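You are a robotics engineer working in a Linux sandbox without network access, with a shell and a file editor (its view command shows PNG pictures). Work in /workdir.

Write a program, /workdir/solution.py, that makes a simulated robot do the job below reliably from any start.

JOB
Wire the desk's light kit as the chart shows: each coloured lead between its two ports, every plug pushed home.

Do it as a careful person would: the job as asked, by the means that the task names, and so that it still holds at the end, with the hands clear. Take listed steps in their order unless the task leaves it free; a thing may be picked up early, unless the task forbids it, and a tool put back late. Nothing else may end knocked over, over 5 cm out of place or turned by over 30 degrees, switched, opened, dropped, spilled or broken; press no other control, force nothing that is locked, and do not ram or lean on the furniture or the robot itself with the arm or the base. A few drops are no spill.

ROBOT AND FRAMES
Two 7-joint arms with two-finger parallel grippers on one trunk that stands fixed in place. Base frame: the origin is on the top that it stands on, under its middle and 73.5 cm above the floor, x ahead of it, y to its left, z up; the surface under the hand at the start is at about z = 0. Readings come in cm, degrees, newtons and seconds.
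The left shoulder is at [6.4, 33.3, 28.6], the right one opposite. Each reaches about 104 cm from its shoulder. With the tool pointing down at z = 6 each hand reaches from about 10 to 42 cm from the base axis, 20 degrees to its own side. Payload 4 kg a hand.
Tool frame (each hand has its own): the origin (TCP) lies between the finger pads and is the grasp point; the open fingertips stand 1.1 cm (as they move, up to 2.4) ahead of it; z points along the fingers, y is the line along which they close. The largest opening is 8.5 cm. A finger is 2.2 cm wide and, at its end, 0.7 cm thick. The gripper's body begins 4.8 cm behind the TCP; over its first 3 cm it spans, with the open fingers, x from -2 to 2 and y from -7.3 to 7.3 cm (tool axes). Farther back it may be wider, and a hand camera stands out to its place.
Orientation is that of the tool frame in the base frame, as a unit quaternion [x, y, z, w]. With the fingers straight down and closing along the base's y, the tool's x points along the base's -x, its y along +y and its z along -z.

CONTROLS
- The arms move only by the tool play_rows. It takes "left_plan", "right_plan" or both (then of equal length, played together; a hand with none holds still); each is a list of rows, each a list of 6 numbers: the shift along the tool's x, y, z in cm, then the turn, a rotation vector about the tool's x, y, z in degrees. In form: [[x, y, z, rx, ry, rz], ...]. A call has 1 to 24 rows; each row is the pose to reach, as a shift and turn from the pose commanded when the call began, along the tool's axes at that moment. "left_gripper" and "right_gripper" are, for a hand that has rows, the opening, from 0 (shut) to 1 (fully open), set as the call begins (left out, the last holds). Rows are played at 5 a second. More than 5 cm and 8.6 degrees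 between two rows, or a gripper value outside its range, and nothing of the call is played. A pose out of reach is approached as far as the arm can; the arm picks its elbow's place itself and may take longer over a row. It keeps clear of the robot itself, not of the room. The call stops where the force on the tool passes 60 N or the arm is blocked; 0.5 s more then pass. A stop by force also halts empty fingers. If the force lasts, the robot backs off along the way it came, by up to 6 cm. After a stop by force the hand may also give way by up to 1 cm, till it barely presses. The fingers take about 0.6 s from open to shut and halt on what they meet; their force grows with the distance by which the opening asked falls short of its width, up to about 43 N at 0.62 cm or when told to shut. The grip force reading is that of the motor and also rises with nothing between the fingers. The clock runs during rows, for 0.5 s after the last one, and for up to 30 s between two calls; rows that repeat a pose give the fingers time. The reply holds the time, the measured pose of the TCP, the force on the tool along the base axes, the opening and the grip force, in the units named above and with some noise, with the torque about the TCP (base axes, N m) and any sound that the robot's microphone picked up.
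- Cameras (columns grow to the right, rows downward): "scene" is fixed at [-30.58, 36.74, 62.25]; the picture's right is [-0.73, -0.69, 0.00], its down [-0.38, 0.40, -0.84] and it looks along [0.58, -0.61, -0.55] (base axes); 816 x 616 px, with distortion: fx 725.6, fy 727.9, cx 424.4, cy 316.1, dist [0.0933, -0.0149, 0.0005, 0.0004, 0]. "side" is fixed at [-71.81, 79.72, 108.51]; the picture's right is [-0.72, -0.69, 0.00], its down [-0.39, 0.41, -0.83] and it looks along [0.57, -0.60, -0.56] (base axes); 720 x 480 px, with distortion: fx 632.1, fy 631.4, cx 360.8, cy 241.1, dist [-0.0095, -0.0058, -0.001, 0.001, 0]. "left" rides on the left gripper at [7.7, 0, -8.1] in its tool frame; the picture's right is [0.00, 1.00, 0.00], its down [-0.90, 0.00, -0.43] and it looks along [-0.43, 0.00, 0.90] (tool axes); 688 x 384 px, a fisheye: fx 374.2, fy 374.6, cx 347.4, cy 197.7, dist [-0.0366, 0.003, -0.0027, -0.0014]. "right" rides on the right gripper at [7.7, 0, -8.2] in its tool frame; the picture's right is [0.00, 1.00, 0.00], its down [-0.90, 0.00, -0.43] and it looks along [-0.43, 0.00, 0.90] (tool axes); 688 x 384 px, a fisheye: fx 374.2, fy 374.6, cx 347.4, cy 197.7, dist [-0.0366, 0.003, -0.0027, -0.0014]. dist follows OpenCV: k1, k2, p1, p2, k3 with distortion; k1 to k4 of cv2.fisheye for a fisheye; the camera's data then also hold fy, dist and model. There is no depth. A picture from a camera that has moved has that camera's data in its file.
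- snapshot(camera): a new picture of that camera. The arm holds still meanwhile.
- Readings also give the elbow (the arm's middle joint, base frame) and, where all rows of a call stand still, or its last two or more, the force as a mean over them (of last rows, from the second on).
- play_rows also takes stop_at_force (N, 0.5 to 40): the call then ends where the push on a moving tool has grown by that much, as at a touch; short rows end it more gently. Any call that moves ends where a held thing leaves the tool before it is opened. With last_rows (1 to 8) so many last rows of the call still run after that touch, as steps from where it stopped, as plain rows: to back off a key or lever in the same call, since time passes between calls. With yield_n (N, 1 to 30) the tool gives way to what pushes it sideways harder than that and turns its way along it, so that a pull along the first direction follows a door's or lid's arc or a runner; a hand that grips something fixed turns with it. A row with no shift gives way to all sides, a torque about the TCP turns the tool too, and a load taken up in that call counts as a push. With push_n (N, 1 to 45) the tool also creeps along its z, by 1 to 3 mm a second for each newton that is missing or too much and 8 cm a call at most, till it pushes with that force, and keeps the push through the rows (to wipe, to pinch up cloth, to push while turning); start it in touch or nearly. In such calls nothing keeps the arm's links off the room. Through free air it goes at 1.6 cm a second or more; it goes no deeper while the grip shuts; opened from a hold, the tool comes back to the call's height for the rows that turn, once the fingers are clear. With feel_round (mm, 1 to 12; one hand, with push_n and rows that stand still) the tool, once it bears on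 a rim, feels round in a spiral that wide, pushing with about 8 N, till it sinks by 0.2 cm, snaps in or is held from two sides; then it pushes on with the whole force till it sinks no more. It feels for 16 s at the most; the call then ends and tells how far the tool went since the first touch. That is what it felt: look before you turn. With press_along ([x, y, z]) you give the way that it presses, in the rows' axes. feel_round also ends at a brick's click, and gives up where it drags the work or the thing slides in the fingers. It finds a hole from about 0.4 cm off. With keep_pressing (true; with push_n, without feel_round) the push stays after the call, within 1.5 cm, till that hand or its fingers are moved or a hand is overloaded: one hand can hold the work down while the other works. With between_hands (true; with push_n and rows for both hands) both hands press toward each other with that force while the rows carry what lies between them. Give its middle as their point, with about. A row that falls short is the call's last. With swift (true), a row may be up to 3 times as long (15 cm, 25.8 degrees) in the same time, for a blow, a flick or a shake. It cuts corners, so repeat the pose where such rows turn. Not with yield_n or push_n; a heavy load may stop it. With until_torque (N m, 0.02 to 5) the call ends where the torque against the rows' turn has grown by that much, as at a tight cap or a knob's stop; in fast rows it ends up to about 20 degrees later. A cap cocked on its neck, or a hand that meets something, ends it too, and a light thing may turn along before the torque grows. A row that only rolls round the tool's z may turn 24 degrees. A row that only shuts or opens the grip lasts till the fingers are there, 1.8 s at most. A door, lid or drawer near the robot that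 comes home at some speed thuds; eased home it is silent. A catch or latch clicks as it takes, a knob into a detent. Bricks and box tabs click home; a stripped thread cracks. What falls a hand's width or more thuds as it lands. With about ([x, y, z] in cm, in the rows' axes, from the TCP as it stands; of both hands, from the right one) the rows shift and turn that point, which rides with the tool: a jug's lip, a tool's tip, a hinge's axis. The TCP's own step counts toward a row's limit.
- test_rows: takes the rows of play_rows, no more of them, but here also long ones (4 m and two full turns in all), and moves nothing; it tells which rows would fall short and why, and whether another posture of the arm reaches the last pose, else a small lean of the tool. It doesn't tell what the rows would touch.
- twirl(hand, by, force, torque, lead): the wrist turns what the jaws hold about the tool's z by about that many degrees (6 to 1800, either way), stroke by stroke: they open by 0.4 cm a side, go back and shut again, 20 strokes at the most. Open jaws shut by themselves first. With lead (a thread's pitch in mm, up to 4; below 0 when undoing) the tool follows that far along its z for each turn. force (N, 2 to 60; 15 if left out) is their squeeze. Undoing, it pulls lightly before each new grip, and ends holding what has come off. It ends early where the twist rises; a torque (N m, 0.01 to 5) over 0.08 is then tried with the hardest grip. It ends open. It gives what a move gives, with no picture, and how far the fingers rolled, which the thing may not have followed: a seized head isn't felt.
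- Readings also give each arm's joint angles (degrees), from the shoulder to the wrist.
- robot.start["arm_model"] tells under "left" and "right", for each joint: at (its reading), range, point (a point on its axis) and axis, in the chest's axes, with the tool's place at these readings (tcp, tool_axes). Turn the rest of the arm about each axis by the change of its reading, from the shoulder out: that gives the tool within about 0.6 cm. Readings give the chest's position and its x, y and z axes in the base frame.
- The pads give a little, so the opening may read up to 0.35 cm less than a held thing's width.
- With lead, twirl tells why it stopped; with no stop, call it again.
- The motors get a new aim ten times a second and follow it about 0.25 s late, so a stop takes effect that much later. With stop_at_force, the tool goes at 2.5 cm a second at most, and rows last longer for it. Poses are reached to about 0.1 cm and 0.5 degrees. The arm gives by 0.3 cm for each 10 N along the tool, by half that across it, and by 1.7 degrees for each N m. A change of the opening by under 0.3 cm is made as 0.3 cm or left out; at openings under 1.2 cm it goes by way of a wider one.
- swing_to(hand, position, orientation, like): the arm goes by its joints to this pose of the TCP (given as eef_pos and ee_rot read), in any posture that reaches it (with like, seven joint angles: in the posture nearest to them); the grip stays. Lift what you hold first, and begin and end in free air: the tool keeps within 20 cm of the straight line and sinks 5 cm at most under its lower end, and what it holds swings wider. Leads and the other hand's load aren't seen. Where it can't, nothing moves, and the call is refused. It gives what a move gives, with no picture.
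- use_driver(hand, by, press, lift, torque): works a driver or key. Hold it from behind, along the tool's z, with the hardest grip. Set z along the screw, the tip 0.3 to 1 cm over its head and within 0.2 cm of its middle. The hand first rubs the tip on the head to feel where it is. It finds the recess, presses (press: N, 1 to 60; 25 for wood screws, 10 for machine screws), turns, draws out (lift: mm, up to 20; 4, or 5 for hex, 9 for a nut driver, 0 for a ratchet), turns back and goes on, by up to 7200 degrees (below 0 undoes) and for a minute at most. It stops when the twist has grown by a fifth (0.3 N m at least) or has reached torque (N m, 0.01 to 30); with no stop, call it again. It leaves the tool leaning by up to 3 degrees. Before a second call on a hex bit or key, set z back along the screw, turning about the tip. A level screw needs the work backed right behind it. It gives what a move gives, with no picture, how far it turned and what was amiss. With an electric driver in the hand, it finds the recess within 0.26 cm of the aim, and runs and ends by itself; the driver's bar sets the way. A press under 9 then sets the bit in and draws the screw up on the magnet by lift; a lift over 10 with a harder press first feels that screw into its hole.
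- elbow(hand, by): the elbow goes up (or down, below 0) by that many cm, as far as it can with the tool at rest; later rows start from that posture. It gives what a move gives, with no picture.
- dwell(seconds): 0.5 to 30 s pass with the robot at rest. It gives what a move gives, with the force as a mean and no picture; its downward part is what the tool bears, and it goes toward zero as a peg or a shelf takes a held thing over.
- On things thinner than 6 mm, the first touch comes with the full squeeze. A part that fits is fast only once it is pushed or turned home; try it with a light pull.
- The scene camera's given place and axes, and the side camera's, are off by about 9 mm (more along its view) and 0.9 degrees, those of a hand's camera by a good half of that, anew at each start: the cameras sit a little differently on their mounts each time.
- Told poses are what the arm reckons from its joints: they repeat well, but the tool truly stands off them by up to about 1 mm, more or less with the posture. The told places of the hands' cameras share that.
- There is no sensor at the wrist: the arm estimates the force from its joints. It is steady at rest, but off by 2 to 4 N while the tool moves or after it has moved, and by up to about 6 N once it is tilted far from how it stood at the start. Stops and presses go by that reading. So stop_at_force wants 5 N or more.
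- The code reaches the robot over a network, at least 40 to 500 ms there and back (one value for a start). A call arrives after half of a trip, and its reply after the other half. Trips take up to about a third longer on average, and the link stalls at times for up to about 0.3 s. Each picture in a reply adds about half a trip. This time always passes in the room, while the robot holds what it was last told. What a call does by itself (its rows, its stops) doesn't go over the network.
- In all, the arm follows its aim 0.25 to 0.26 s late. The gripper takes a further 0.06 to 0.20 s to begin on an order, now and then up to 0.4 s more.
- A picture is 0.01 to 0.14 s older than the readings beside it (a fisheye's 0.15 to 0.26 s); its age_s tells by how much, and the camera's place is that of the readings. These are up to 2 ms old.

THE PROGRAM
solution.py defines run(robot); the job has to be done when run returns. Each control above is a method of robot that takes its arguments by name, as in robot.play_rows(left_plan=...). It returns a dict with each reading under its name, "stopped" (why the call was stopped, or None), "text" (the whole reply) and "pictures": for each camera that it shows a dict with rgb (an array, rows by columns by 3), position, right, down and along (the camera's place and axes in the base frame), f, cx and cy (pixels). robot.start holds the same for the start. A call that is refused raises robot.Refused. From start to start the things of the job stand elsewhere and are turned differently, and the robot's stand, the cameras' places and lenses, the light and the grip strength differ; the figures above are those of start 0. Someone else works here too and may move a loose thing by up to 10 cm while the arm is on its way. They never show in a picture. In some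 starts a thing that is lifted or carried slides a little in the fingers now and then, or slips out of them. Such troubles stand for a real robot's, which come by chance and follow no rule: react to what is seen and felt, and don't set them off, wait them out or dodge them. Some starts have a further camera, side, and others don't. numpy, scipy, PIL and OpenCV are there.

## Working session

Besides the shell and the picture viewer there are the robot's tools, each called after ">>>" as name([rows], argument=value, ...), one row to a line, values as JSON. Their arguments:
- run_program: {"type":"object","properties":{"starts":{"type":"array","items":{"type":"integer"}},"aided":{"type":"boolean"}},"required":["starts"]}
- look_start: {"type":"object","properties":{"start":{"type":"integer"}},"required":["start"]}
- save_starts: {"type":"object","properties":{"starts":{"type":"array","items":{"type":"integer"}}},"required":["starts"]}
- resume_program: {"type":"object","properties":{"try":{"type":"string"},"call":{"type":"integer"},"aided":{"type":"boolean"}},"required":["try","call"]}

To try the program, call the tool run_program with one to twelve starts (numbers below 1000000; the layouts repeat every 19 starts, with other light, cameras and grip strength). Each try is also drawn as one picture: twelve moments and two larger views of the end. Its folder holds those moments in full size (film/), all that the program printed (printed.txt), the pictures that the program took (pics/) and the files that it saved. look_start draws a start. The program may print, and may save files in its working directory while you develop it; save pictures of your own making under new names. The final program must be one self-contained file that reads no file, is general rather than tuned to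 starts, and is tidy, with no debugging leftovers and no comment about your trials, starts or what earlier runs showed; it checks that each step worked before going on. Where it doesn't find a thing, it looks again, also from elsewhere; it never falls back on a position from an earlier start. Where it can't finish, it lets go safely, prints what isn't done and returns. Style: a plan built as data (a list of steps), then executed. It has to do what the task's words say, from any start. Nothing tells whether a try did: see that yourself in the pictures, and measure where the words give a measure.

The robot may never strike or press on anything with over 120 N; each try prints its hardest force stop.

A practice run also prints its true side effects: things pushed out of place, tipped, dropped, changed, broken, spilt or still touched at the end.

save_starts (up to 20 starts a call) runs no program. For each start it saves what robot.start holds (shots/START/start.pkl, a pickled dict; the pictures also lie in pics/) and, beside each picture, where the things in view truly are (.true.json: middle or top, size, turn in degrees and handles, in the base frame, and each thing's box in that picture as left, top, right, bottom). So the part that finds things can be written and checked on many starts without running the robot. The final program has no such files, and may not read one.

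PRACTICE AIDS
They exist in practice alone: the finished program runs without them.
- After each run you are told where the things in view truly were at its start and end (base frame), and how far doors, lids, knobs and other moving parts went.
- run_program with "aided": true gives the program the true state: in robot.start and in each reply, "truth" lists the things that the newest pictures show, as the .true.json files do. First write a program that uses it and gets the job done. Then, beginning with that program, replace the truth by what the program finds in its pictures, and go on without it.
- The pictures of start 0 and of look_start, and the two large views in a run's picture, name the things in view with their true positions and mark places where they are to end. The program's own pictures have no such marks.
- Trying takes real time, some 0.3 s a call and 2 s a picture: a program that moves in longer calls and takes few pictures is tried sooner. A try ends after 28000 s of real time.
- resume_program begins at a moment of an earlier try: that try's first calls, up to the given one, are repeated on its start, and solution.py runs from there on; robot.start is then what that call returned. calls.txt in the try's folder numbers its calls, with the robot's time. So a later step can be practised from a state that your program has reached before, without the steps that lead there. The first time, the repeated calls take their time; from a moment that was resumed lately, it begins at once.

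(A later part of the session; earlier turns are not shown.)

```bash
cd /workdir && cat src/e_board.py src/f_leads.py
```

```text
# ---------------------------------------------------------------- the kit's board

# Each port's place along the board (to the left of DIMMER A) and how it looks.
PORTS = {"PAD": (27.0, "slot"), "POWER USB": (18.25, "framed slot"), "POWER 12 V": (12.25, "ring"),
         "DIMMER IN": (4.5, "hole"), "DIMMER A": (0.0, "hole"), "DIMMER B": (-4.5, "hole"),
         "SPOT": (-11.0, "hole"), "STRIP": (-17.15, "hole")}
PORT_HEIGHT = 3.7


@dataclass
class Board:
    """The board's frame: the origin on the table under DIMMER A, x into the ports, y to the left."""
    x: float
    y: float
    yaw: float

    @cached_property
    def axes(self):
        return turn(self.yaw)

    def world(self, points):
        return np.asarray(points, float) @ self.axes.T + [self.x, self.y, 0]

    def local(self, points):
        return (np.asarray(points, float) - [self.x, self.y, 0]) @ self.axes

    def port(self, name):
        return self.world([0, PORTS[name][0], PORT_HEIGHT])


@cache
def port_template(look, cell, blur):
    half = 1.05 if "slot" in look else 0.7
    z, y = np.meshgrid(*[np.arange(-round(h / cell), round(h / cell) + 1) * cell for h in (0.62, half)],
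                       indexing="ij")
    outside = np.maximum(abs(y) - 0.66, abs(z) - 0.3) if "slot" in look else np.hypot(y, z) - 0.34
    shade = np.exp(-((outside - 0.06) / 0.06) ** 2) if look in ("ring", "framed slot") \
        else np.clip(outside / cell + 0.5, 0, 1)
    return cv2.GaussianBlur(shade.astype(np.float32), (0, 0), blur / cell)


def port_scores(view, look, centre, along, reach, cell):
    """How well a port of this look matches at each cell within reach (up, along) of a point on the port faces."""
    template = port_template(look, cell, round(0.0022 * np.linalg.norm(centre - view.p) + 0.01, 2))
    rows, columns = [np.arange(-n, n + 1) * cell for n in np.array(template.shape) // 2 + np.round(np.divide(reach, cell))]
    patch = view.at(view.rgb.mean(2), grid(centre, UP, rows, along, columns))
    return np.nan_to_num(cv2.matchTemplate(patch, template, cv2.TM_CCOEFF_NORMED), posinf=0, neginf=0)


def find_board(view):
    """The board's rough frame, from the row of ports that matches best anywhere in front of the robot."""
    cell, best = 0.08, (0.45, None)
    for x in np.arange(view.p[0] + 6, view.p[0] + 26, 0.5):
        centre = np.array([x, view.p[1], PORT_HEIGHT])
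        scores = {look: cv2.dilate(port_scores(view, look, centre, [0, 1, 0], (1.8, 56), cell), np.ones((7, 9)))
                  for look in {look for _, look in PORTS.values()}}
        total = np.mean([np.roll(scores[look], -round(y / cell), 1) for y, look in PORTS.values()], 0)
        i, j = np.unravel_index(np.argmax(total), total.shape)
        if total[i, j] > best[0]:
            best = total[i, j], centre + cell * np.array([0, j - total.shape[1] // 2, i - total.shape[0] // 2])
    log('find_board', best)
    return None if best[1] is None else Board(best[1][0], best[1][1], 0.0)


def sight_ports(view, board, reach):
    """The ports that are seen within reach of where they should be: places on the board, and pixels."""
    cell, places, pixels = 0.04, [], []
    for name, (y, look) in PORTS.items():
        scores = port_scores(view, look, board.port(name), board.axes[:, 1], (reach, reach), cell)
        i, j, score = peak(scores)
        seen = board.world(np.array([0, y, PORT_HEIGHT]) + cell * np.array([0, j - len(scores) // 2, i - len(scores) // 2]))
        if score > 0.7 and view.at(view.open_sight, seen[None, None]) > 0.99:
            places.append([0, y, PORT_HEIGHT])
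            pixels.append(view.pixels(seen))
    return np.reshape(places, (-1, 3)), np.reshape(pixels, (-1, 2))


def adjust(views, owners, board):
    """Fits the ports in the views, which were taken by hand 0 or 1 as owners tells.

    Unknown are the board's frame, each camera's mount error, and how far each arm stands off its told poses, on the
    whole and at each view. Gives for each hand the mount error and the board's frame, or None if it fits badly.
    """
    likely = np.r_[10, 10, 5, np.tile([0.45] * 6 + [0.06] * 2, 2), [0.03] * 3 * len(views)]

    def fitted(x, k):
        own = x[3 + 8 * k:11 + 8 * k]
        return own[:6], Board(board.x + x[0] + own[6], board.y + x[1] + own[7], board.yaw + x[2])

    def misses(x):
        for view, k, shift, (places, pixels) in zip(views, owners, x[19:].reshape(-1, 3), sightings):
            mount, frame = fitted(x, k)
            view.remount(mount)
            yield view.pixels(frame.world(places) + shift) - pixels

    def softened(x):
        miss = np.vstack(list(misses(x))).ravel() / 0.5
        return np.r_[miss / (1 + (miss / 2) ** 2) ** 0.25, x / likely]

    x = np.zeros(len(likely))
    for reach in (2.0, 1.0, 0.4):
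        sightings = []
        for view, k in zip(views, owners):
            view.remount(fitted(x, k)[0])
            sightings.append(sight_ports(view, fitted(x, k)[1], reach))
        x = least_squares(softened, x, x_scale=likely, ftol=1e-4).x
    off = [np.linalg.norm(miss, axis=1) for miss in misses(x)]
    good = [[(miss < 1.2).sum() for miss, owner in zip(off, owners) if owner == k] for k in (0, 1)]
    log('adjust', good, [len(o) for o in off], np.median(np.concatenate(off)), *[(fitted(x, k)[0], np.array([*vars(fitted(x, k)[1]).values()])) for k in (0, 1)], abs(x[19:]).max())
    return [fitted(x, k) if sum(good[k]) >= 12 and np.count_nonzero(good[k]) >= 3 else None for k in (0, 1)]


# ---------------------------------------------------------------- plugs and cords

CORD_LENGTH = 21
SEATED = 1.48  # from a port's face to the middle of a plug that is home
TIP = 2.4  # from a plug's middle to the end of its metal tip, and to the end of its boot


def half_body(colour):
    return np.array([1.3, 0.85, 0.6] if colour == "black" else [1.4, 0.7, 0.7])


@cache
def plug_parts(colour):
    """Corner points of a plug's body, boot and metal tip, and of the room in which its cord may leave."""
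    def ring(x, radius):
        return [[x, radius * np.cos(a), radius * np.sin(a)] for a in np.arange(12) * np.pi / 6]

    if colour == "black":
        low, high, tip = [-1.33, -0.8, -0.6], [1.28, 0.8, 0.6], corners([1.2, -0.6, -0.22], [2.27, 0.6, 0.22])
    else:
        low, high, tip = [-1.37, -0.7, -0.68], [1.46, 0.7, 0.68], np.array(ring(1.46, 0.27) + ring(TIP, 0.27))
    core = corners(np.add(low, 0.28), np.subtract(high, 0.28))
    rounding = unit(np.indices((3, 3, 3)).reshape(3, -1).T - 1)
    return ((core[:, None] + 0.28 * rounding).reshape(-1, 3), np.array(ring(-1.35, 0.46) + ring(-TIP, 0.27)),
            tip, np.array(ring(-2.3, 0.5) + ring(-4.0, 1.2)))


@dataclass(eq=False)
class Plug:
    """A plug's middle and axes (x towards its tip), the port that it sits in, if any, and whether it is home there."""
    colour: str
    centre: np.ndarray
    axes: np.ndarray
    port: str = None
    quality: float = 1.0
    home: bool = False

    @property
    def yaw(self):
        return np.degrees(np.arctan2(self.axes[1, 0], self.axes[0, 0]))

    def world(self, points):
        return self.centre + np.asarray(points, float) @ self.axes.T

    def moved(self, change):
        """The plug shifted along and turned about (degrees) its own axes."""
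        return replace(self, centre=self.world(change[:3]),
                       axes=self.axes @ Rot.from_rotvec(change[3:], degrees=True).as_matrix())


@dataclass
class Lead:
    """A lead's two plugs (none if it was not found) and its cord, as points from the first one's boot on."""
    colour: str
    plugs: list = field(default_factory=list)
    cord: np.ndarray = field(default_factory=lambda: np.zeros((0, 3)))


def evidence(view, board, shade, points):
    """How much the points look like the shade, and how much that counts: not where other things cover them."""
    seen = view.at(view.shades[shade], points)
    weight = view.at(view.open_sight, points) * np.clip(1 - view.at(view.shades["coloured"], points) + seen, 0, 1)
    eye, ray = board.local(view.p), (points - view.p) @ board.axes
    for height, edge in ((0, -0.7), (1.8, -0.7), (6.1, -0.1)):
        crossing = eye + ray * (height - eye[2]) / np.minimum(ray[..., 2:], -1e-3)
        weight *= (crossing[..., 0] < edge) | (abs(crossing[..., 1] - 3) > 30)
    return seen, weight


class Patch:
    """A view's surroundings of a plug, on a plane that is square to the line of sight."""
    CELL, CELLS, FINER = 0.06, 132, 3

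    def __init__(self, view, board, plug):
        self.eye, self.range = view.p, np.linalg.norm(plug.centre - view.p)
        along = unit(plug.centre - view.p)
        right = unit(np.cross(view.R[:, 1], along))
        self.axes = np.array([right, np.cross(along, right), along]).T
        ticks = (np.arange(self.CELLS) - (self.CELLS - 1) / 2) * self.CELL
        points = grid(plug.centre, self.axes[:, 1], ticks, right, ticks)
        self.seen, self.weight = evidence(view, board, plug.colour, points)
        self.dark = view.at(view.shades["dark"], points)

    def draw(self, plug, parts):
        size = self.CELLS * self.FINER
        image = np.zeros((size, size), np.float32)
        for part in parts:
            q = (plug.world(plug_parts(plug.colour)[part]) - self.eye) @ self.axes
            fill(image, q[:, :2] / q[:, 2:] * self.range * self.FINER / self.CELL + (size - 1) / 2, 1.0)
        image = cv2.resize(image, (self.CELLS,) * 2, interpolation=cv2.INTER_AREA)
        return cv2.GaussianBlur(image, (0, 0), 0.7 + self.range / 60)

    def outline(self, plug):
        """Where the plug's colour should show: a USB tip looks black too, a pin hides what is behind it."""
        if plug.colour == "black":
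            return self.draw(plug, (0, 1, 2))
        pin_shows = (self.eye - plug.centre) @ plug.axes[:, 0] > 1.5
        return self.draw(plug, (0, 1)) * (1 - self.draw(plug, (2,)) if pin_shows else 1)

    def focus(self, plug):
        """The weights, narrowed to the plug and a rim round it."""
        return self.weight * cv2.dilate(self.outline(plug), np.ones((19, 19))) * (1 - self.draw(plug, (3,)))


def fit_plug(views, board, plug, freedom, rounds=8):
    """Moves the plug till its outline fits the views; freedom is the likely error of each of its six coordinates."""
    patches = [patch for patch in (Patch(view, board, plug) for view in views) if patch.focus(plug).sum() > 200]
    if not patches:
        return replace(plug, quality=0.0)
    free, change = np.flatnonzero(freedom), np.zeros(6)
    steps, stiffness = np.diag([0.06, 0.06, 0.08, 3, 3, 3])[free], np.diag(4.0 / np.array(freedom)[free] ** 2)
    for _ in range(rounds):
        normal, pull = stiffness.copy(), -stiffness @ change[free]
        for patch in patches:
            weight = patch.focus(plug.moved(change)).ravel() * min(1.0, (20 / patch.range) ** 2)
            miss = (patch.seen - patch.outline(plug.moved(change))).ravel()
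            slopes = np.array([(patch.outline(plug.moved(change + step)) - patch.outline(plug.moved(change - step))).ravel()
                               for step in steps]) / (2 * steps.sum(1))[:, None]
            normal += slopes * weight @ slopes.T
            pull += slopes * weight @ miss
        step = np.linalg.solve(normal, pull)
        change[free] += 1.5 * step
        if np.all(abs(step) < 0.15 * steps.sum(1)):
            break
    plug = plug.moved(change)
    wrong = area = dark = body = shown = 0.0
    for patch in patches:
        weight, outline = patch.focus(plug), patch.outline(plug)
        wrong, area = wrong + (weight * (patch.seen - outline) ** 2).sum(), area + (weight * outline).sum()
        weight = weight * patch.draw(plug, (0,))
        dark, body = dark + (weight * patch.dark).sum(), body + weight.sum()
        shown = max(shown, (patch.weight * outline).sum() / (outline.sum() + 1))
    quality = (1 - wrong / (area + 1)) * min(1.0, 0.4 + shown)
    return replace(plug, quality=quality * (min(1.0, 4 * dark / (body + 1)) if plug.colour == "black" else 1))


def tilted(views, board, plug):
    """The loose plug with one end raised, if the views agree that it lies so, as it does where its cord rests on something."""
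    fit = fit_plug(views, board, plug, [0.4, 0.4, 0.5, 0, 15, 8], 14)
    pitch = np.degrees(np.arcsin(fit.axes[2, 0]))
    log('    tilt', round(pitch, 1), fit.centre - plug.centre, round(fit.quality, 2))
    if abs(pitch) < 5 or fit.quality < 0.8:
        return plug
    pitch -= np.sign(pitch) * max(0.0, 5 - (abs(pitch) - 5) / 3)
    return replace(plug, centre=plug.centre + UP * 1.1 * abs(np.sin(np.radians(pitch))), axes=turn(plug.yaw, pitch))


@cache
def plug_template(colour, yaw, cell):
    """Weights that add up what a plug covers, seen from above, and take off a rim round it."""
    ticks = np.arange(-round(3.3 / cell), round(3.3 / cell) + 1) * cell
    x, y, _ = (grid(np.zeros(3), [1, 0, 0], ticks, [0, 1, 0], ticks) @ turn(yaw)).transpose(2, 0, 1)
    outside = np.minimum(np.maximum(abs(x) - 1.3, abs(y) - half_body(colour)[1]), np.maximum(abs(x + 1.8) - 0.6, abs(y) - 0.33))
    if colour == "black":
        outside = np.minimum(outside, np.maximum(abs(x - 1.8) - 0.6, abs(y) - 0.6))
    inside, rim = outside < -0.03, (outside > 0.35) & (outside < 0.8) & (x > -TIP)
    return (inside / inside.sum() - rim / rim.sum()).astype(np.float32) / 2


def spot_plugs(views, board, colour, low, high, count):
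    """Likely places of loose plugs between two corners of the table, the likeliest first."""
    cell, yaws = 0.15, range(-180, 180, 15)
    points = grid(0.8 * UP, [1, 0, 0], np.arange(low[0], high[0], cell), [0, 1, 0], np.arange(low[1], high[1], cell))
    seen, weight = np.array([evidence(view, board, colour, points) for view in views]).transpose(1, 0, 2, 3)
    weight *= np.array([(np.linalg.norm(points - view.p, axis=2) / 40) ** -3 for view in views]) * 10
    signed = ((2 * seen - 1) * weight).sum(0) / (weight.sum(0) + 0.2)
    scores = np.array([cv2.filter2D(signed, -1, plug_template(colour, yaw, cell)) for yaw in yaws])
    found = []
    while len(found) < count and scores.max() > 0.45:
        k, i, j = np.unravel_index(np.argmax(scores), scores.shape)
        found.append(Plug(colour, points[i, j] * [1, 1, 0] + UP * half_body(colour)[2], turn(yaws[k]), quality=scores[k, i, j]))
        blank = np.arange(k - 7, k + 8) % len(yaws) if colour == "black" else slice(None)
        scores[blank, max(i - 13, 0):i + 14, max(j - 13, 0):j + 14] = 0
    return found


def trace_cord(views, board, plug, far_plug=None):
    """Follows the cord from the plug's boot in steps of 1 cm. Gives its points and how plainly it was seen."""
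    shade = "dark" if plug.colour == "black" else plug.colour
    bends, rises = [a.ravel() for a in np.meshgrid(np.radians(np.arange(-24, 25, 8)), [-0.4, -0.2, 0, 0.2, 0.4])]
    paths, heading = plug.world([[[-TIP, 0, 0]]]), np.radians([plug.yaw + 180])
    gain = plain = np.zeros(1)
    for left in range(CORD_LENGTH - 1, -1, -1):
        parent = np.repeat(np.arange(len(paths)), len(bends))
        bend, rise = np.tile(bends, len(paths)), np.tile(rises, len(paths))
        heading, start = heading[parent] + bend, paths[parent, -1]
        end = start + np.c_[np.cos(heading), np.sin(heading), rise]
        end[:, 2] = np.maximum(end[:, 2], 0.22)
        probes = np.stack([(start + end) / 2, end], 1)
        seen, weight = np.array([evidence(view, board, shade, probes) for view in views]).transpose(1, 0, 2, 3)
        look = (((seen * weight).sum(0) + 0.1) / (weight.sum(0) + 0.2)).mean(1)
        plain = plain[parent] + look
        gain = gain[parent] + look - 1.2 * bend ** 2 - 0.3 * abs(rise) * (end[:, 2] > 0.22) - 0.02 * end[:, 2]
        rank = gain.copy()
        if far_plug is not None:
            rank -= 1.5 * np.maximum(0, np.linalg.norm(end - far_plug.world([-TIP, 0, 0]), axis=1) - left - 0.7)
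        order = np.argsort(-rank)
        _, first = np.unique(np.round(np.c_[end * 4, heading * 5][order]) @ [1e9, 1e6, 1e3, 1], return_index=True)
        keep = order[np.sort(first)[:150]]
        paths = np.concatenate([paths[parent[keep]], end[keep, None]], 1)
        heading, gain, plain = heading[keep], gain[keep], plain[keep]
    return paths[0], plain[0] / CORD_LENGTH


def cord_offset(view, board, colour, point, across):
    """How far the cord lies to the side of a point. None if it is not close by."""
    offsets = np.arange(-1.2, 1.21, 0.05)
    points = grid(point, across, offsets, unit(np.cross(across, UP)), np.linspace(-0.8, 0.8, 9))
    seen, weight = evidence(view, board, "dark" if colour == "black" else colour, points)
    profile = ndimage.gaussian_filter1d((seen * weight).sum(1) / (weight.sum(1) + 1), 3)
    k = np.argmax(profile - 0.15 * abs(offsets))
    return offsets[k] if profile[k] > 0.35 and abs(offsets[k]) < 0.9 else None


def seated_plug(board, colour, port):
    return Plug(colour, board.port(port) - SEATED * board.axes[:, 0], board.axes, port)


def find_lead(views, board, colour, seated):
    """Looks for the lead's loose plugs and its cord; seated lists its plugs that sit in their ports."""
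    rated = []
    if len(seated) < 2:
        for guess in spot_plugs(views, board, colour, (-1, board.y - 48), (board.x + 3, board.y + 50), 8):
            if all(np.linalg.norm((guess.centre - plug.centre)[:2]) > 1.5 for plug in seated):
                plug = fit_plug(views, board, guess, [1, 1, 0, 0, 0, 20], 5)
                plain = trace_cord(views, board, plug)[1] if plug.quality > 0.72 else 0
                log('   cand', colour, plug.centre, round(plug.yaw), np.array([guess.quality, plug.quality, plain]))
                if plain > 0.5:
                    rated.append((plug.quality + plain / 2, plug))
    plugs = seated + [plug for rating, plug in sorted(rated, key=lambda pair: -pair[0]) if rating > 1.17]
    if not plugs:
        return Lead(colour)
    for second in plugs[1:]:
        if 1.3 < np.linalg.norm(second.centre - plugs[0].centre) < CORD_LENGTH + 2 * TIP + 2:
            cord, plain = trace_cord(views, board, plugs[0], second)
            if second.port or (plain > 0.55 and np.linalg.norm(cord[-1] - second.world([-TIP, 0, 0])) < 3):
                return Lead(colour, [plugs[0], second], cord)
    cord = trace_cord(views, board, plugs[0])[0]
    heading = unit((cord[-1] - cord[-3]) * [1, 1, 0])
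    centre = (cord[-1] + (TIP + 0.5) * heading) * [1, 1, 0] + UP * half_body(colour)[2]
    guess = Plug(colour, centre, turn(np.degrees(np.arctan2(heading[1], heading[0]))))
    return Lead(colour, [plugs[0], fit_plug(views, board, guess, [0.7, 0.4, 0, 0, 0, 10])], cord)


def lies_under(views, lead, other):
    """Whether the other lead covers this one's cord somewhere."""
    mine, theirs = (resample(np.vstack([x.plugs[0].centre, x.cord, x.plugs[1].centre]), 0.15) for x in (lead, other))
    apart = np.linalg.norm(mine[:, None, :2] - theirs[None, :, :2], axis=2)
    i, j = np.unravel_index(np.argmin(apart), apart.shape)
    if apart[i, j] > 0.25 or abs(mine[i, 2] - theirs[j, 2]) > 1:
        return apart[i, j] <= 0.25 and mine[i, 2] < theirs[j, 2]

    def gap(colour, line, k):
        shade = "dark" if colour == "black" else colour
        return sum((1 - view.at(view.shades[shade], line[None, max(k - 6, 0):k + 7])).mean() for view in views)

    return gap(lead.colour, mine, i) > gap(other.colour, theirs, j)


def resample(line, step):
    """Points at even steps along a line of points."""
    length = np.r_[0, np.cumsum(np.linalg.norm(np.diff(line, axis=0), axis=1))]
    at = np.linspace(0, length[-1], int(length[-1] / step) + 2)
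    return np.stack([np.interp(at, length, column) for column in line.T], 1)
```

```bash
cd /workdir && cat src/g_plan.py
```

```text
# ---------------------------------------------------------------- choosing what to do next

WIRING = {"black": ("PAD", "POWER USB"), "red": ("POWER 12 V", "DIMMER IN"),
          "yellow": ("DIMMER A", "SPOT"), "blue": ("DIMMER B", "STRIP")}
HOVER = 9.0  # how far back from a grasp the hand stops to look
CARRY_HEIGHT = 6.3


@dataclass
class Carry:
    """One thing picked up and set down: a plug taken to a port or, without a port, a lead laid elsewhere."""
    plug: Plug
    grasp: tuple
    opening: float
    goal: tuple
    cost: float
    port: str = None
    roll: float = 0.0
    cord_point: np.ndarray = None
    lift: float = 0.0
    hand: Hand = None
    posture: np.ndarray = None

    def resembles(self, other):
        return self.hand is other.hand and all(np.allclose(a[0], b[0], atol=1.5) and np.allclose(a[1], b[1], atol=0.1)
                                               for a, b in ((self.grasp, other.grasp), (self.goal, other.goal)))

    def path(self, board):
        """The tool's poses from over the grasp to the goal, and up again. A plug is held up where only mat is behind it."""
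        (p, R), (goal, facing), inward = self.grasp, self.goal, board.axes[:, 0]
        sight = facing @ np.subtract([0, 0, 1.8], CAMERA_PLACE)
        back = inward * (np.clip(CARRY_HEIGHT * sight @ inward / -sight[2] + 0.6, 3.6, 9) if self.port else 0)
        free = p - inward * (1.5 if self.plug.port else 0)
        lifted = free + UP * self.lift
        over = (goal - back + UP * (CARRY_HEIGHT - PORT_HEIGHT if self.port else self.lift), facing)
        halfway = (lifted + over[0]) / 2, R @ Rot.from_rotvec(Rot.from_matrix(R.T @ facing).as_rotvec() / 2).as_matrix()
        return [(p - HOVER * R[:, 2], R), (p, R), (free, R), (lifted, R), halfway, over, (goal, facing),
                (goal - 5 * facing[:, 2], facing)]


def carried(pose, source, target):
    """The pose that a tool takes when it moves the frame source onto the frame target."""
    change = target[1] @ source[1].T
    return target[0] + change @ (pose[0] - source[0]), change @ pose[1]


def plug_balls(plug):
    wide = plug.colour == "black"
    return with_radius(plug.world(np.outer([-1.9, -0.7, 0, 0.7, 1.9], [1, 0, 0])),
                       [0.4, *[0.88 if wide else 0.75] * 3, 0.6 if wide else 0.35])


def furniture(board):
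    """Balls along the edges that fingers coming from above could meet: the board, its neighbours, the robot's feet."""
    edges = [[(-0.5, -26.5, 1.8), (-0.5, 32, 1.8)], [(0, -25, 4), (0, 30.5, 4)], [(0, -25, 5.9), (0, 30.5, 5.9)],
             [(1.2, -25, 7), (1.2, 30.5, 7)], [(4, -25, 7), (4, 30.5, 7)],
             [(4, 34, 3.4), (-6.5, 34, 3.4), (-6.5, 42, 3.4)], [(-20, 44, 4), (4, 44, 4)],
             [(-19, -38, 2), (4, -38, 2)], [(-17, -38, 7.5), (4, -38, 7.5)]]
    points = [board.world(resample(np.array(edge, float), 0.6)) for edge in edges]
    circle = np.array([[np.cos(a), np.sin(a), 0] for a in np.linspace(0, 2 * np.pi, 48)])
    points += [circle * 5 + [x, y, z] for x, y, _ in FEET for z in (1, 5, 9)]
    return with_radius(np.vstack(points), 0.3)


FEET = np.array([[0, 0, 0], [6, 33, 0], [6, -33, 0]])


def on_mat(board, points):
    """Which points lie on the free part of the desk."""
    x, y, _ = np.moveaxis(board.local(points), -1, 0)
    feet = np.linalg.norm(points[..., None, :2] - FEET[:, :2], axis=-1).min(-1)
    return (x < -1.2) & (y > -35) & (y < 33) & (feet > 6.5) & (points[..., 0] > 4)


def clearance(p, R, opening, balls, over_plug=False):
    """For a batch of grasps, the room between the balls and the fingers with the space that they close on."""
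    near = balls[np.linalg.norm(balls[:, None, :2] - p[None, :, :2], axis=2).min(1) < 13]
    q = (near[None, :, :3] - p[:, None]) @ R
    q[..., 1] = abs(q[..., 1])
    boxes = finger_boxes(opening)
    boxes[0, 0, 1] = 0
    room = np.full(q.shape[:2], 3.0)
    for low, high in boxes:
        room = np.minimum(room, np.linalg.norm(np.maximum(0, np.maximum(low - q, q - high)), axis=2) - near[:, 3])
    if over_plug:
        covering = (near[:, 2] > 1.5) & (near[:, 3] != 0.3) & (abs(q[..., 0]) < 3.0) & (q[..., 1] < 0.9)
        room[covering] = np.minimum(room[covering], 0)
    return room.min(1, initial=3.0)


def grasp_pose(point, yaw, lean, roll, opening, bite, floor):
    """Tool pose for a pinch at a point: bite deep in the fingers, or as deep as the floor under their tips allows."""
    R, tip = tool_down(yaw, lean, roll), fingertip(opening)
    droop = 1.1 * abs(R[2, 0]) + (opening / 2 + 0.7) * abs(R[2, 1])
    bite = min(bite, (point[2] - floor - droop) / -R[2, 2])
    return point - (tip - bite) * R[:, 2], R, bite


def crowding(room):
    return np.where(room < 0.08, 100, 0) + 6 * np.maximum(0, 0.6 - room) ** 2 + 0.2 * np.maximum(0, 1.5 - room)


def loop_of(board, ports):
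    """Where a lead will run once it is plugged into both ports."""
    a, b = (PORTS[name][0] for name in ports)
    radius = abs(a - b) / 2
    leg = SEATED + TIP + max(0.0, CORD_LENGTH + 0.5 - np.pi * radius) / 2 + 0.5
    bow = [(-leg - radius * np.sin(t), (a + b) / 2 + (a - b) / 2 * np.cos(t), 3.3) for t in np.linspace(0, np.pi, 12)]
    return board.world(resample(np.array([(0, a, 3.7), *bow, (0, b, 3.7)]), 0.5))


def depth_in(points, loop):
    """How far points lie inside a loop, seen from above; below 0 outside it."""
    outline = loop[:, :2].astype(np.float32)
    return np.array([cv2.pointPolygonTest(outline, (float(x), float(y)), True) for x, y, _ in points])


class Planner:
    """Chooses the next carry from the leads as they lie."""

    def __init__(self, hands, hand, leads, under, tries, barred):
        self.hands, self.hand, self.board = hands, hand, hand.board
        self.leads, self.under, self.tries, self.barred = leads, under, tries, barred
        self.fixed = furniture(self.board)
        self.loops = {colour: loop_of(self.board, ports) for colour, ports in WIRING.items()}
        self.loose = [plug for lead in leads.values() for plug in lead.plugs if not plug.home]
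        self.chance = np.random.default_rng(sum(tries.values()))

    def partner(self, plug):
        return next(other for other in self.leads[plug.colour].plugs if other is not plug)

    def cord_from(self, plug):
        lead = self.leads[plug.colour]
        return lead.cord if lead.plugs[0] is plug else np.vstack([plug.world([-TIP, 0, 0]), lead.cord[-2::-1]])

    def port_for(self, plug):
        left, right = WIRING[plug.colour]
        other = self.partner(plug)
        if plug.port or other.port:
            return plug.port or (left if other.port == right else right)
        return left if self.board.local(plug.centre)[1] > self.board.local(other.centre)[1] else right

    def others(self, colour):
        """Balls for everything but the lead of this colour."""
        leads = [lead for lead in self.leads.values() if lead.colour != colour and lead.plugs]
        return np.vstack([self.fixed] + [plug_balls(plug) for lead in leads for plug in lead.plugs]
                         + [with_radius(resample(lead.cord, 0.4), 0.24) for lead in leads])

    def insertions(self, plug, port, balls, gaps=(0.3, 0.45, 0.7)):
        """Ways to take the plug to the port that have room and seem in reach, the best first."""
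        found = []
        for gap in gaps:
            opening = 2 * (half_body(plug.colour)[1] + gap)
            choices = [(facing, lean, back + max(0.0, 0.042 * lean - 0.1)) for facing in (-1, 1)
                       for lean in (0, 7, -7, 14, -14, 20, -20) for back in (0.3, 0.75) if back < 0.5 or lean < 10]
            poses = [grasp_pose(plug.world([-back, 0, 0]), plug.yaw + 180 * (facing < 0), -facing * lean, 0, opening, 0.6, 0.1)
                     for facing, lean, back in choices]
            p, R, _ = map(np.array, zip(*poses))
            costs = crowding(clearance(p, R, opening, balls, True)) + 5 * (0.7 - gap) ** 2 - 0.3 \
                + [(lean / 14) ** 2 * 0.7 + back + 0.5 * (facing > 0) for facing, lean, back in choices]
            for hand in self.hands:
                home = seated_plug(hand.board, plug.colour, port)
                ease = np.minimum(hand.ease(p, R), hand.ease(p - HOVER * R[:, :, 2], R))
                for roll in () if ease.max() < 0 else (0,) if plug.colour == "black" else (0, 10, -10, 18, -18):
                    change = home.axes @ turn(roll=roll) @ plug.axes.T
                    goal, facing = home.centre + (p - plug.centre) @ change.T, change @ R
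                    reached = np.minimum(hand.ease(goal, facing), hand.ease(goal + [-3.6, 0, 2.6], facing)) > 0
                    for k in np.flatnonzero((costs < 50) & (ease > 0) & reached):
                        cost = costs[k] + abs(roll) * 0.06 + 0.15 * max(0, 3 - ease[k]) ** 2 + 0.5 * (hand is not self.hand)
                        found.append(Carry(plug, (p[k], R[k]), opening, (goal[k], facing[k]), cost, port, roll,
                                           lift=CARRY_HEIGHT - plug.centre[2], hand=hand))
        return sorted(found, key=lambda carry: carry.cost)

    def with_postures(self, carries):
        """Those of the carries for which their arm has a posture, the best first."""
        found = []
        for hand in self.hands:
            mine, kinds = [], set()
            for carry in carries:
                kind = tuple(np.round(np.r_[carry.grasp[1][:, :2].ravel() * 20, carry.goal[1][:, :2].ravel() * 20,
                                            carry.goal[0] / 3]))
                if carry.hand is hand and kind not in kinds and len(mine) < 28 and not any(map(carry.resembles, self.barred)):
                    mine.append(carry)
                    kinds.add(kind)
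            if mine:
                postures, strains = hand.chain.postures([x.path(hand.board) for x in mine], hand.obstacles, hand.joints)
                found += [replace(carry, posture=q, cost=carry.cost + 0.1 * strain)
                          for carry, q, strain in zip(mine, postures, strains) if strain < 100]
        return sorted(found, key=lambda carry: carry.cost)

    def own_balls(self, plug, beyond):
        """The plug's partner, and its cord from some centimetres on."""
        return np.vstack([plug_balls(self.partner(plug)), with_radius(self.cord_from(plug)[beyond:], 0.24)])

    def covering(self, plug):
        """What the lead will span once this plug is home: its whole loop, or one leg of it."""
        if self.partner(plug).port:
            return self.loops[plug.colour]
        y = PORTS[self.port_for(plug)][0]
        return self.board.world([(0, y - 0.4, 3), (-9, y - 0.4, 3), (-9, y + 0.4, 3), (0, y + 0.4, 3)])

    def trapped(self, colour, area):
        """For the loose plugs of other colours, how surely each would come to lie under the area."""
        return [(float(np.clip(1 + (depth_in([plug.centre], area)[0] + 1.8) / 2, 0, 1)), plug)
                for plug in self.loose if plug.colour != colour and not plug.port]

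    def trailing_plug(self, plug):
        """Where the partner of this plug is likely to lie once this one is home."""
        y = PORTS[self.port_for(plug)][0]
        offset = self.board.local(self.partner(plug).centre)[1] - y
        pulled = np.clip((abs(offset) - 6) / 14, 0, 1)
        centre = self.board.world([-10.5 - 3 * pulled, y + np.sign(offset) * (10 + 6.5 * pulled), half_body(plug.colour)[2]])
        return Plug(plug.colour, centre, turn(self.board.yaw + np.sign(offset) * (57 + 35 * pulled)))

    def harm(self, plug):
        """How much trouble it makes for the rest of the job to plug this one in now."""
        colour, loop = plug.colour, self.loops[plug.colour]
        waiting = {other.colour for other in self.loose} - {colour}
        harm = 8 * sum(risk for risk, _ in self.trapped(colour, self.covering(plug)))
        harm += 2 * sum(risk for risk, _ in self.trapped(colour, loop))
        harm += 1.5 * sum(depth_in(self.leads[other].cord, loop).max() > 0 for other in waiting)
        harm += 4 * len(self.under[colour] & waiting)
        if not self.partner(plug).port:
            port = next(name for name in WIRING[colour] if name != self.port_for(plug))
            ways = self.insertions(self.trailing_plug(plug), port, self.others(colour), gaps=(0.45,))
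            harm += 2 + (min(0.5 * ways[0].cost, 2.5) if ways else 3)
        return harm

    def choose(self):
        """The carries that would serve best now, the best first."""
        ranked = []
        for plug in self.loose:
            port = self.port_for(plug)
            balls = np.vstack([self.others(plug.colour), self.own_balls(plug, 4)])
            ways = self.insertions(plug, port, balls) if plug.quality > 0.7 else []
            if self.tries[port, "plug"] > 2 + 2 * self.tries[port, "shift"]:
                ways = []
            harm = self.harm(plug) + 1.5 * self.tries[port, "plug"] + 1.5 * self.tries[port, "shift"] * (not ways)
            ranked.append([harm + (ways[0].cost if ways else 6), harm, plug, ways, False])
            log('  rank', plug.colour, port, plug.centre, round(plug.yaw), round(plug.quality, 2), 'harm', round(harm, 1), 'way', round(ways[0].cost, 1) if ways else None)
        while ranked:
            ranked.sort(key=lambda entry: entry[0])
            _, harm, plug, ways, checked = ranked[0]
            if ways and not checked:
                ways = self.with_postures(ways)
                ranked[0] = [harm + (ways[0].cost if ways else 6), harm, plug, ways, True]
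                continue
            if not ways:
                ways = self.shifts(plug)
            else:
                for risk, other in self.trapped(plug.colour, self.covering(plug)):
                    if risk > 0.7 and self.tries[self.port_for(other), "shift"] < 2:
                        ways = self.shifts(other, self.loops[plug.colour]) or ways
            if ways:
                return ways
            ranked.pop(0)
        return []

    def other_lies(self, plug):
        """Shapes that the lead could keep, as lines from its far boot to the plug's middle, with their headings."""
        line = np.vstack([self.cord_from(plug)[::-1], plug.centre])
        strides = np.diff(line[:, :2], axis=0)
        length, heading = np.linalg.norm(strides, axis=1), np.unwrap(np.arctan2(strides[:, 1], strides[:, 0]))
        count, along = 400, np.minimum(np.arange(len(length)) / (len(length) - 3), 1)
        held = bool(self.partner(plug).port)
        bends = self.chance.normal(0, [0, 0.55, 0.45] if held else [0.3, 0.15, 0.1], (count, 3))
        headings = heading + bends @ np.array([along * 0 + 1, np.sin(along * np.pi / 2), np.sin(along * np.pi)])
        start = line[0, :2] + (0 if held else self.chance.normal(0, 3, (count, 1, 1)) * unit(line[-1, :2] - line[0, :2]))
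        lines = np.tile(line, (count, 1, 1))
        lines[:, :, :2] = start + np.cumsum(np.stack([np.cos(headings), np.sin(headings)], 2) * length[:, None], 1)[
            :, np.r_[0, :len(length)]] * (np.arange(len(line)) > 0)[:, None]

        def stress(h):
            return ((h[..., 5:-1] - h[..., :-6]) ** 2).sum(-1) / 25

        fit = (stress(headings) < max(stress(heading) * 1.05, 0.2)) & on_mat(self.board, lines[:, 4:]).all(1)
        return lines[fit], (headings - heading)[fit]

    def shifts(self, plug, avoid=None):
        """Ways to lay the plug where it can be picked up, by its body or by its cord, the best first."""
        colour, port, balls = plug.colour, self.port_for(plug), self.others(plug.colour)
        leads = balls[len(self.fixed):]
        lines, turns = self.other_lies(plug)
        if not len(lines):
            return []
        laid = [replace(plug, centre=line[-1], axes=turn(plug.yaw + np.degrees(change[-1])))
                for line, change in zip(lines, turns)]
        poses = [grasp_pose(x.world([-0.3, 0, 0]), x.yaw + 180, 0, 0, 2.8, 0.6, 0.1) for x in laid]
        room = clearance(*map(np.array, list(zip(*poses))[:2]), 2.8, balls, True)
        moved = np.linalg.norm(lines[:, -1] - plug.centre, axis=1)
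        crossing = (np.linalg.norm(lines[:, :, None, :2] - leads[:, :2], axis=3).min(2, initial=9) < 0.9).sum(1)
        costs = 2.5 * np.maximum(0, 1.8 - room) + 0.12 * moved + 3 * np.maximum(0, 2.5 - moved) + 0.25 * np.minimum(crossing, 8)
        for other in {x.colour for x in self.loose} - {colour}:
            weight = 5 if self.loops[other] is avoid else 0.4
            costs += weight * np.clip(1 + (depth_in(lines[:, -1], self.loops[other]) + 2.5) / 2, 0, 1)
        targets = []
        for distance in ((0, 5), (5, 9), (9, 99)):
            rated = []
            for k in [k for k in np.argsort(costs) if distance[0] <= moved[k] < distance[1]][:20]:
                ways = self.insertions(laid[k], port, balls, gaps=(0.45,))
                rated.append((costs[k] + (0.7 * min(ways[0].cost, 8) if ways else 7), k))
            targets += sorted(rated)[:3]
        now = np.vstack([self.cord_from(plug)[::-1], plug.centre])
        overhead = leads[leads[:, 2] > 2]
        low = len(overhead) and np.linalg.norm(now[-12:, None, :2] - overhead[:, :2], axis=2).min() < 1.5
        found = []
        for cost, i, pose, opening in self.handholds(plug, now, balls)[:30]:
            # The cord between the fingers and the plug takes up a small move by bending.
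            least = 1.0 + 0.4 * (len(now) - 1 - i) + 1.2 * min(self.tries[port, "shift"], 4)
            for target_cost, k in targets:
                change = turn(np.degrees(turns[k, min(i, len(now) - 2)]))
                goal = carried(pose, (now[i], np.eye(3)), (lines[k, i] + 0.15 * UP, change))
                p, R = map(np.array, zip(goal, pose))
                if clearance(p[:1], R[:1], opening, self.fixed)[0] > 0.1:
                    total = cost + target_cost + 4 * max(0, 0.4 - clearance(p[:1], R[:1], opening, balls)[0]) \
                        + 0.7 * max(0, least - moved[k])
                    found += [Carry(plug, pose, opening, goal, total + 0.5 * (hand is not self.hand), hand=hand,
                                    cord_point=None if i == len(now) - 1 else now[i], lift=0.8 if low else 2.5)
                              for hand in self.hands if hand.ease(p, R).min() > 0]
        return self.with_postures(sorted(found, key=lambda carry: carry.cost))

    def handholds(self, plug, line, balls):
        """Places on the line of the lead where fingers have room: cost, index on the line, tool pose, opening."""
        found = []
        for i in [len(line) - 1] * bool(plug.quality > 0.7) + list(range(len(line) - 3, 5, -1)):
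            body = i == len(line) - 1
            heading = plug.axes[:, 0] if body else line[i + 1] - line[i - 1]
            yaw, opening = np.degrees(np.arctan2(heading[1], heading[0])), 2 * half_body(plug.colour)[1] + 0.8 if body else 1.7
            choices = [(flip, lean, roll) for flip in (180, 0) for lean in ((0, 12, -12, 24, -24) if body else (0, 10, -10))
                       for roll in ((0, 12, -12) if body else (0,))]
            p, R, bite = map(np.array, zip(*[grasp_pose(line[i], yaw + flip, lean, roll, opening, 0.6 if body else 1.5,
                                                        0.1 if body else 0.0) for flip, lean, roll in choices]))
            costs = crowding(clearance(p, R, opening, balls) - 0.1) + 0.3 * (len(line) - 1 - i) + 100 * (bite < -0.05) \
                + [0.06 * abs(lean) + 0.15 * abs(roll) + 0.4 * (np.cos(np.radians(yaw + flip)) > 0.5) + 0.3 * (not flip)
                   for flip, lean, roll in choices] + self.chance.random() * self.tries[self.port_for(plug), "shift"]
            reach = np.any([np.minimum(hand.ease(p, R), hand.ease(p - HOVER * R[:, :, 2], R)) > 0 for hand in self.hands], 0)
            found += [(costs[k], i, (p[k], R[k]), opening) for k in np.flatnonzero((costs < 50) & reach)]
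        return sorted(found, key=lambda entry: entry[0])
```

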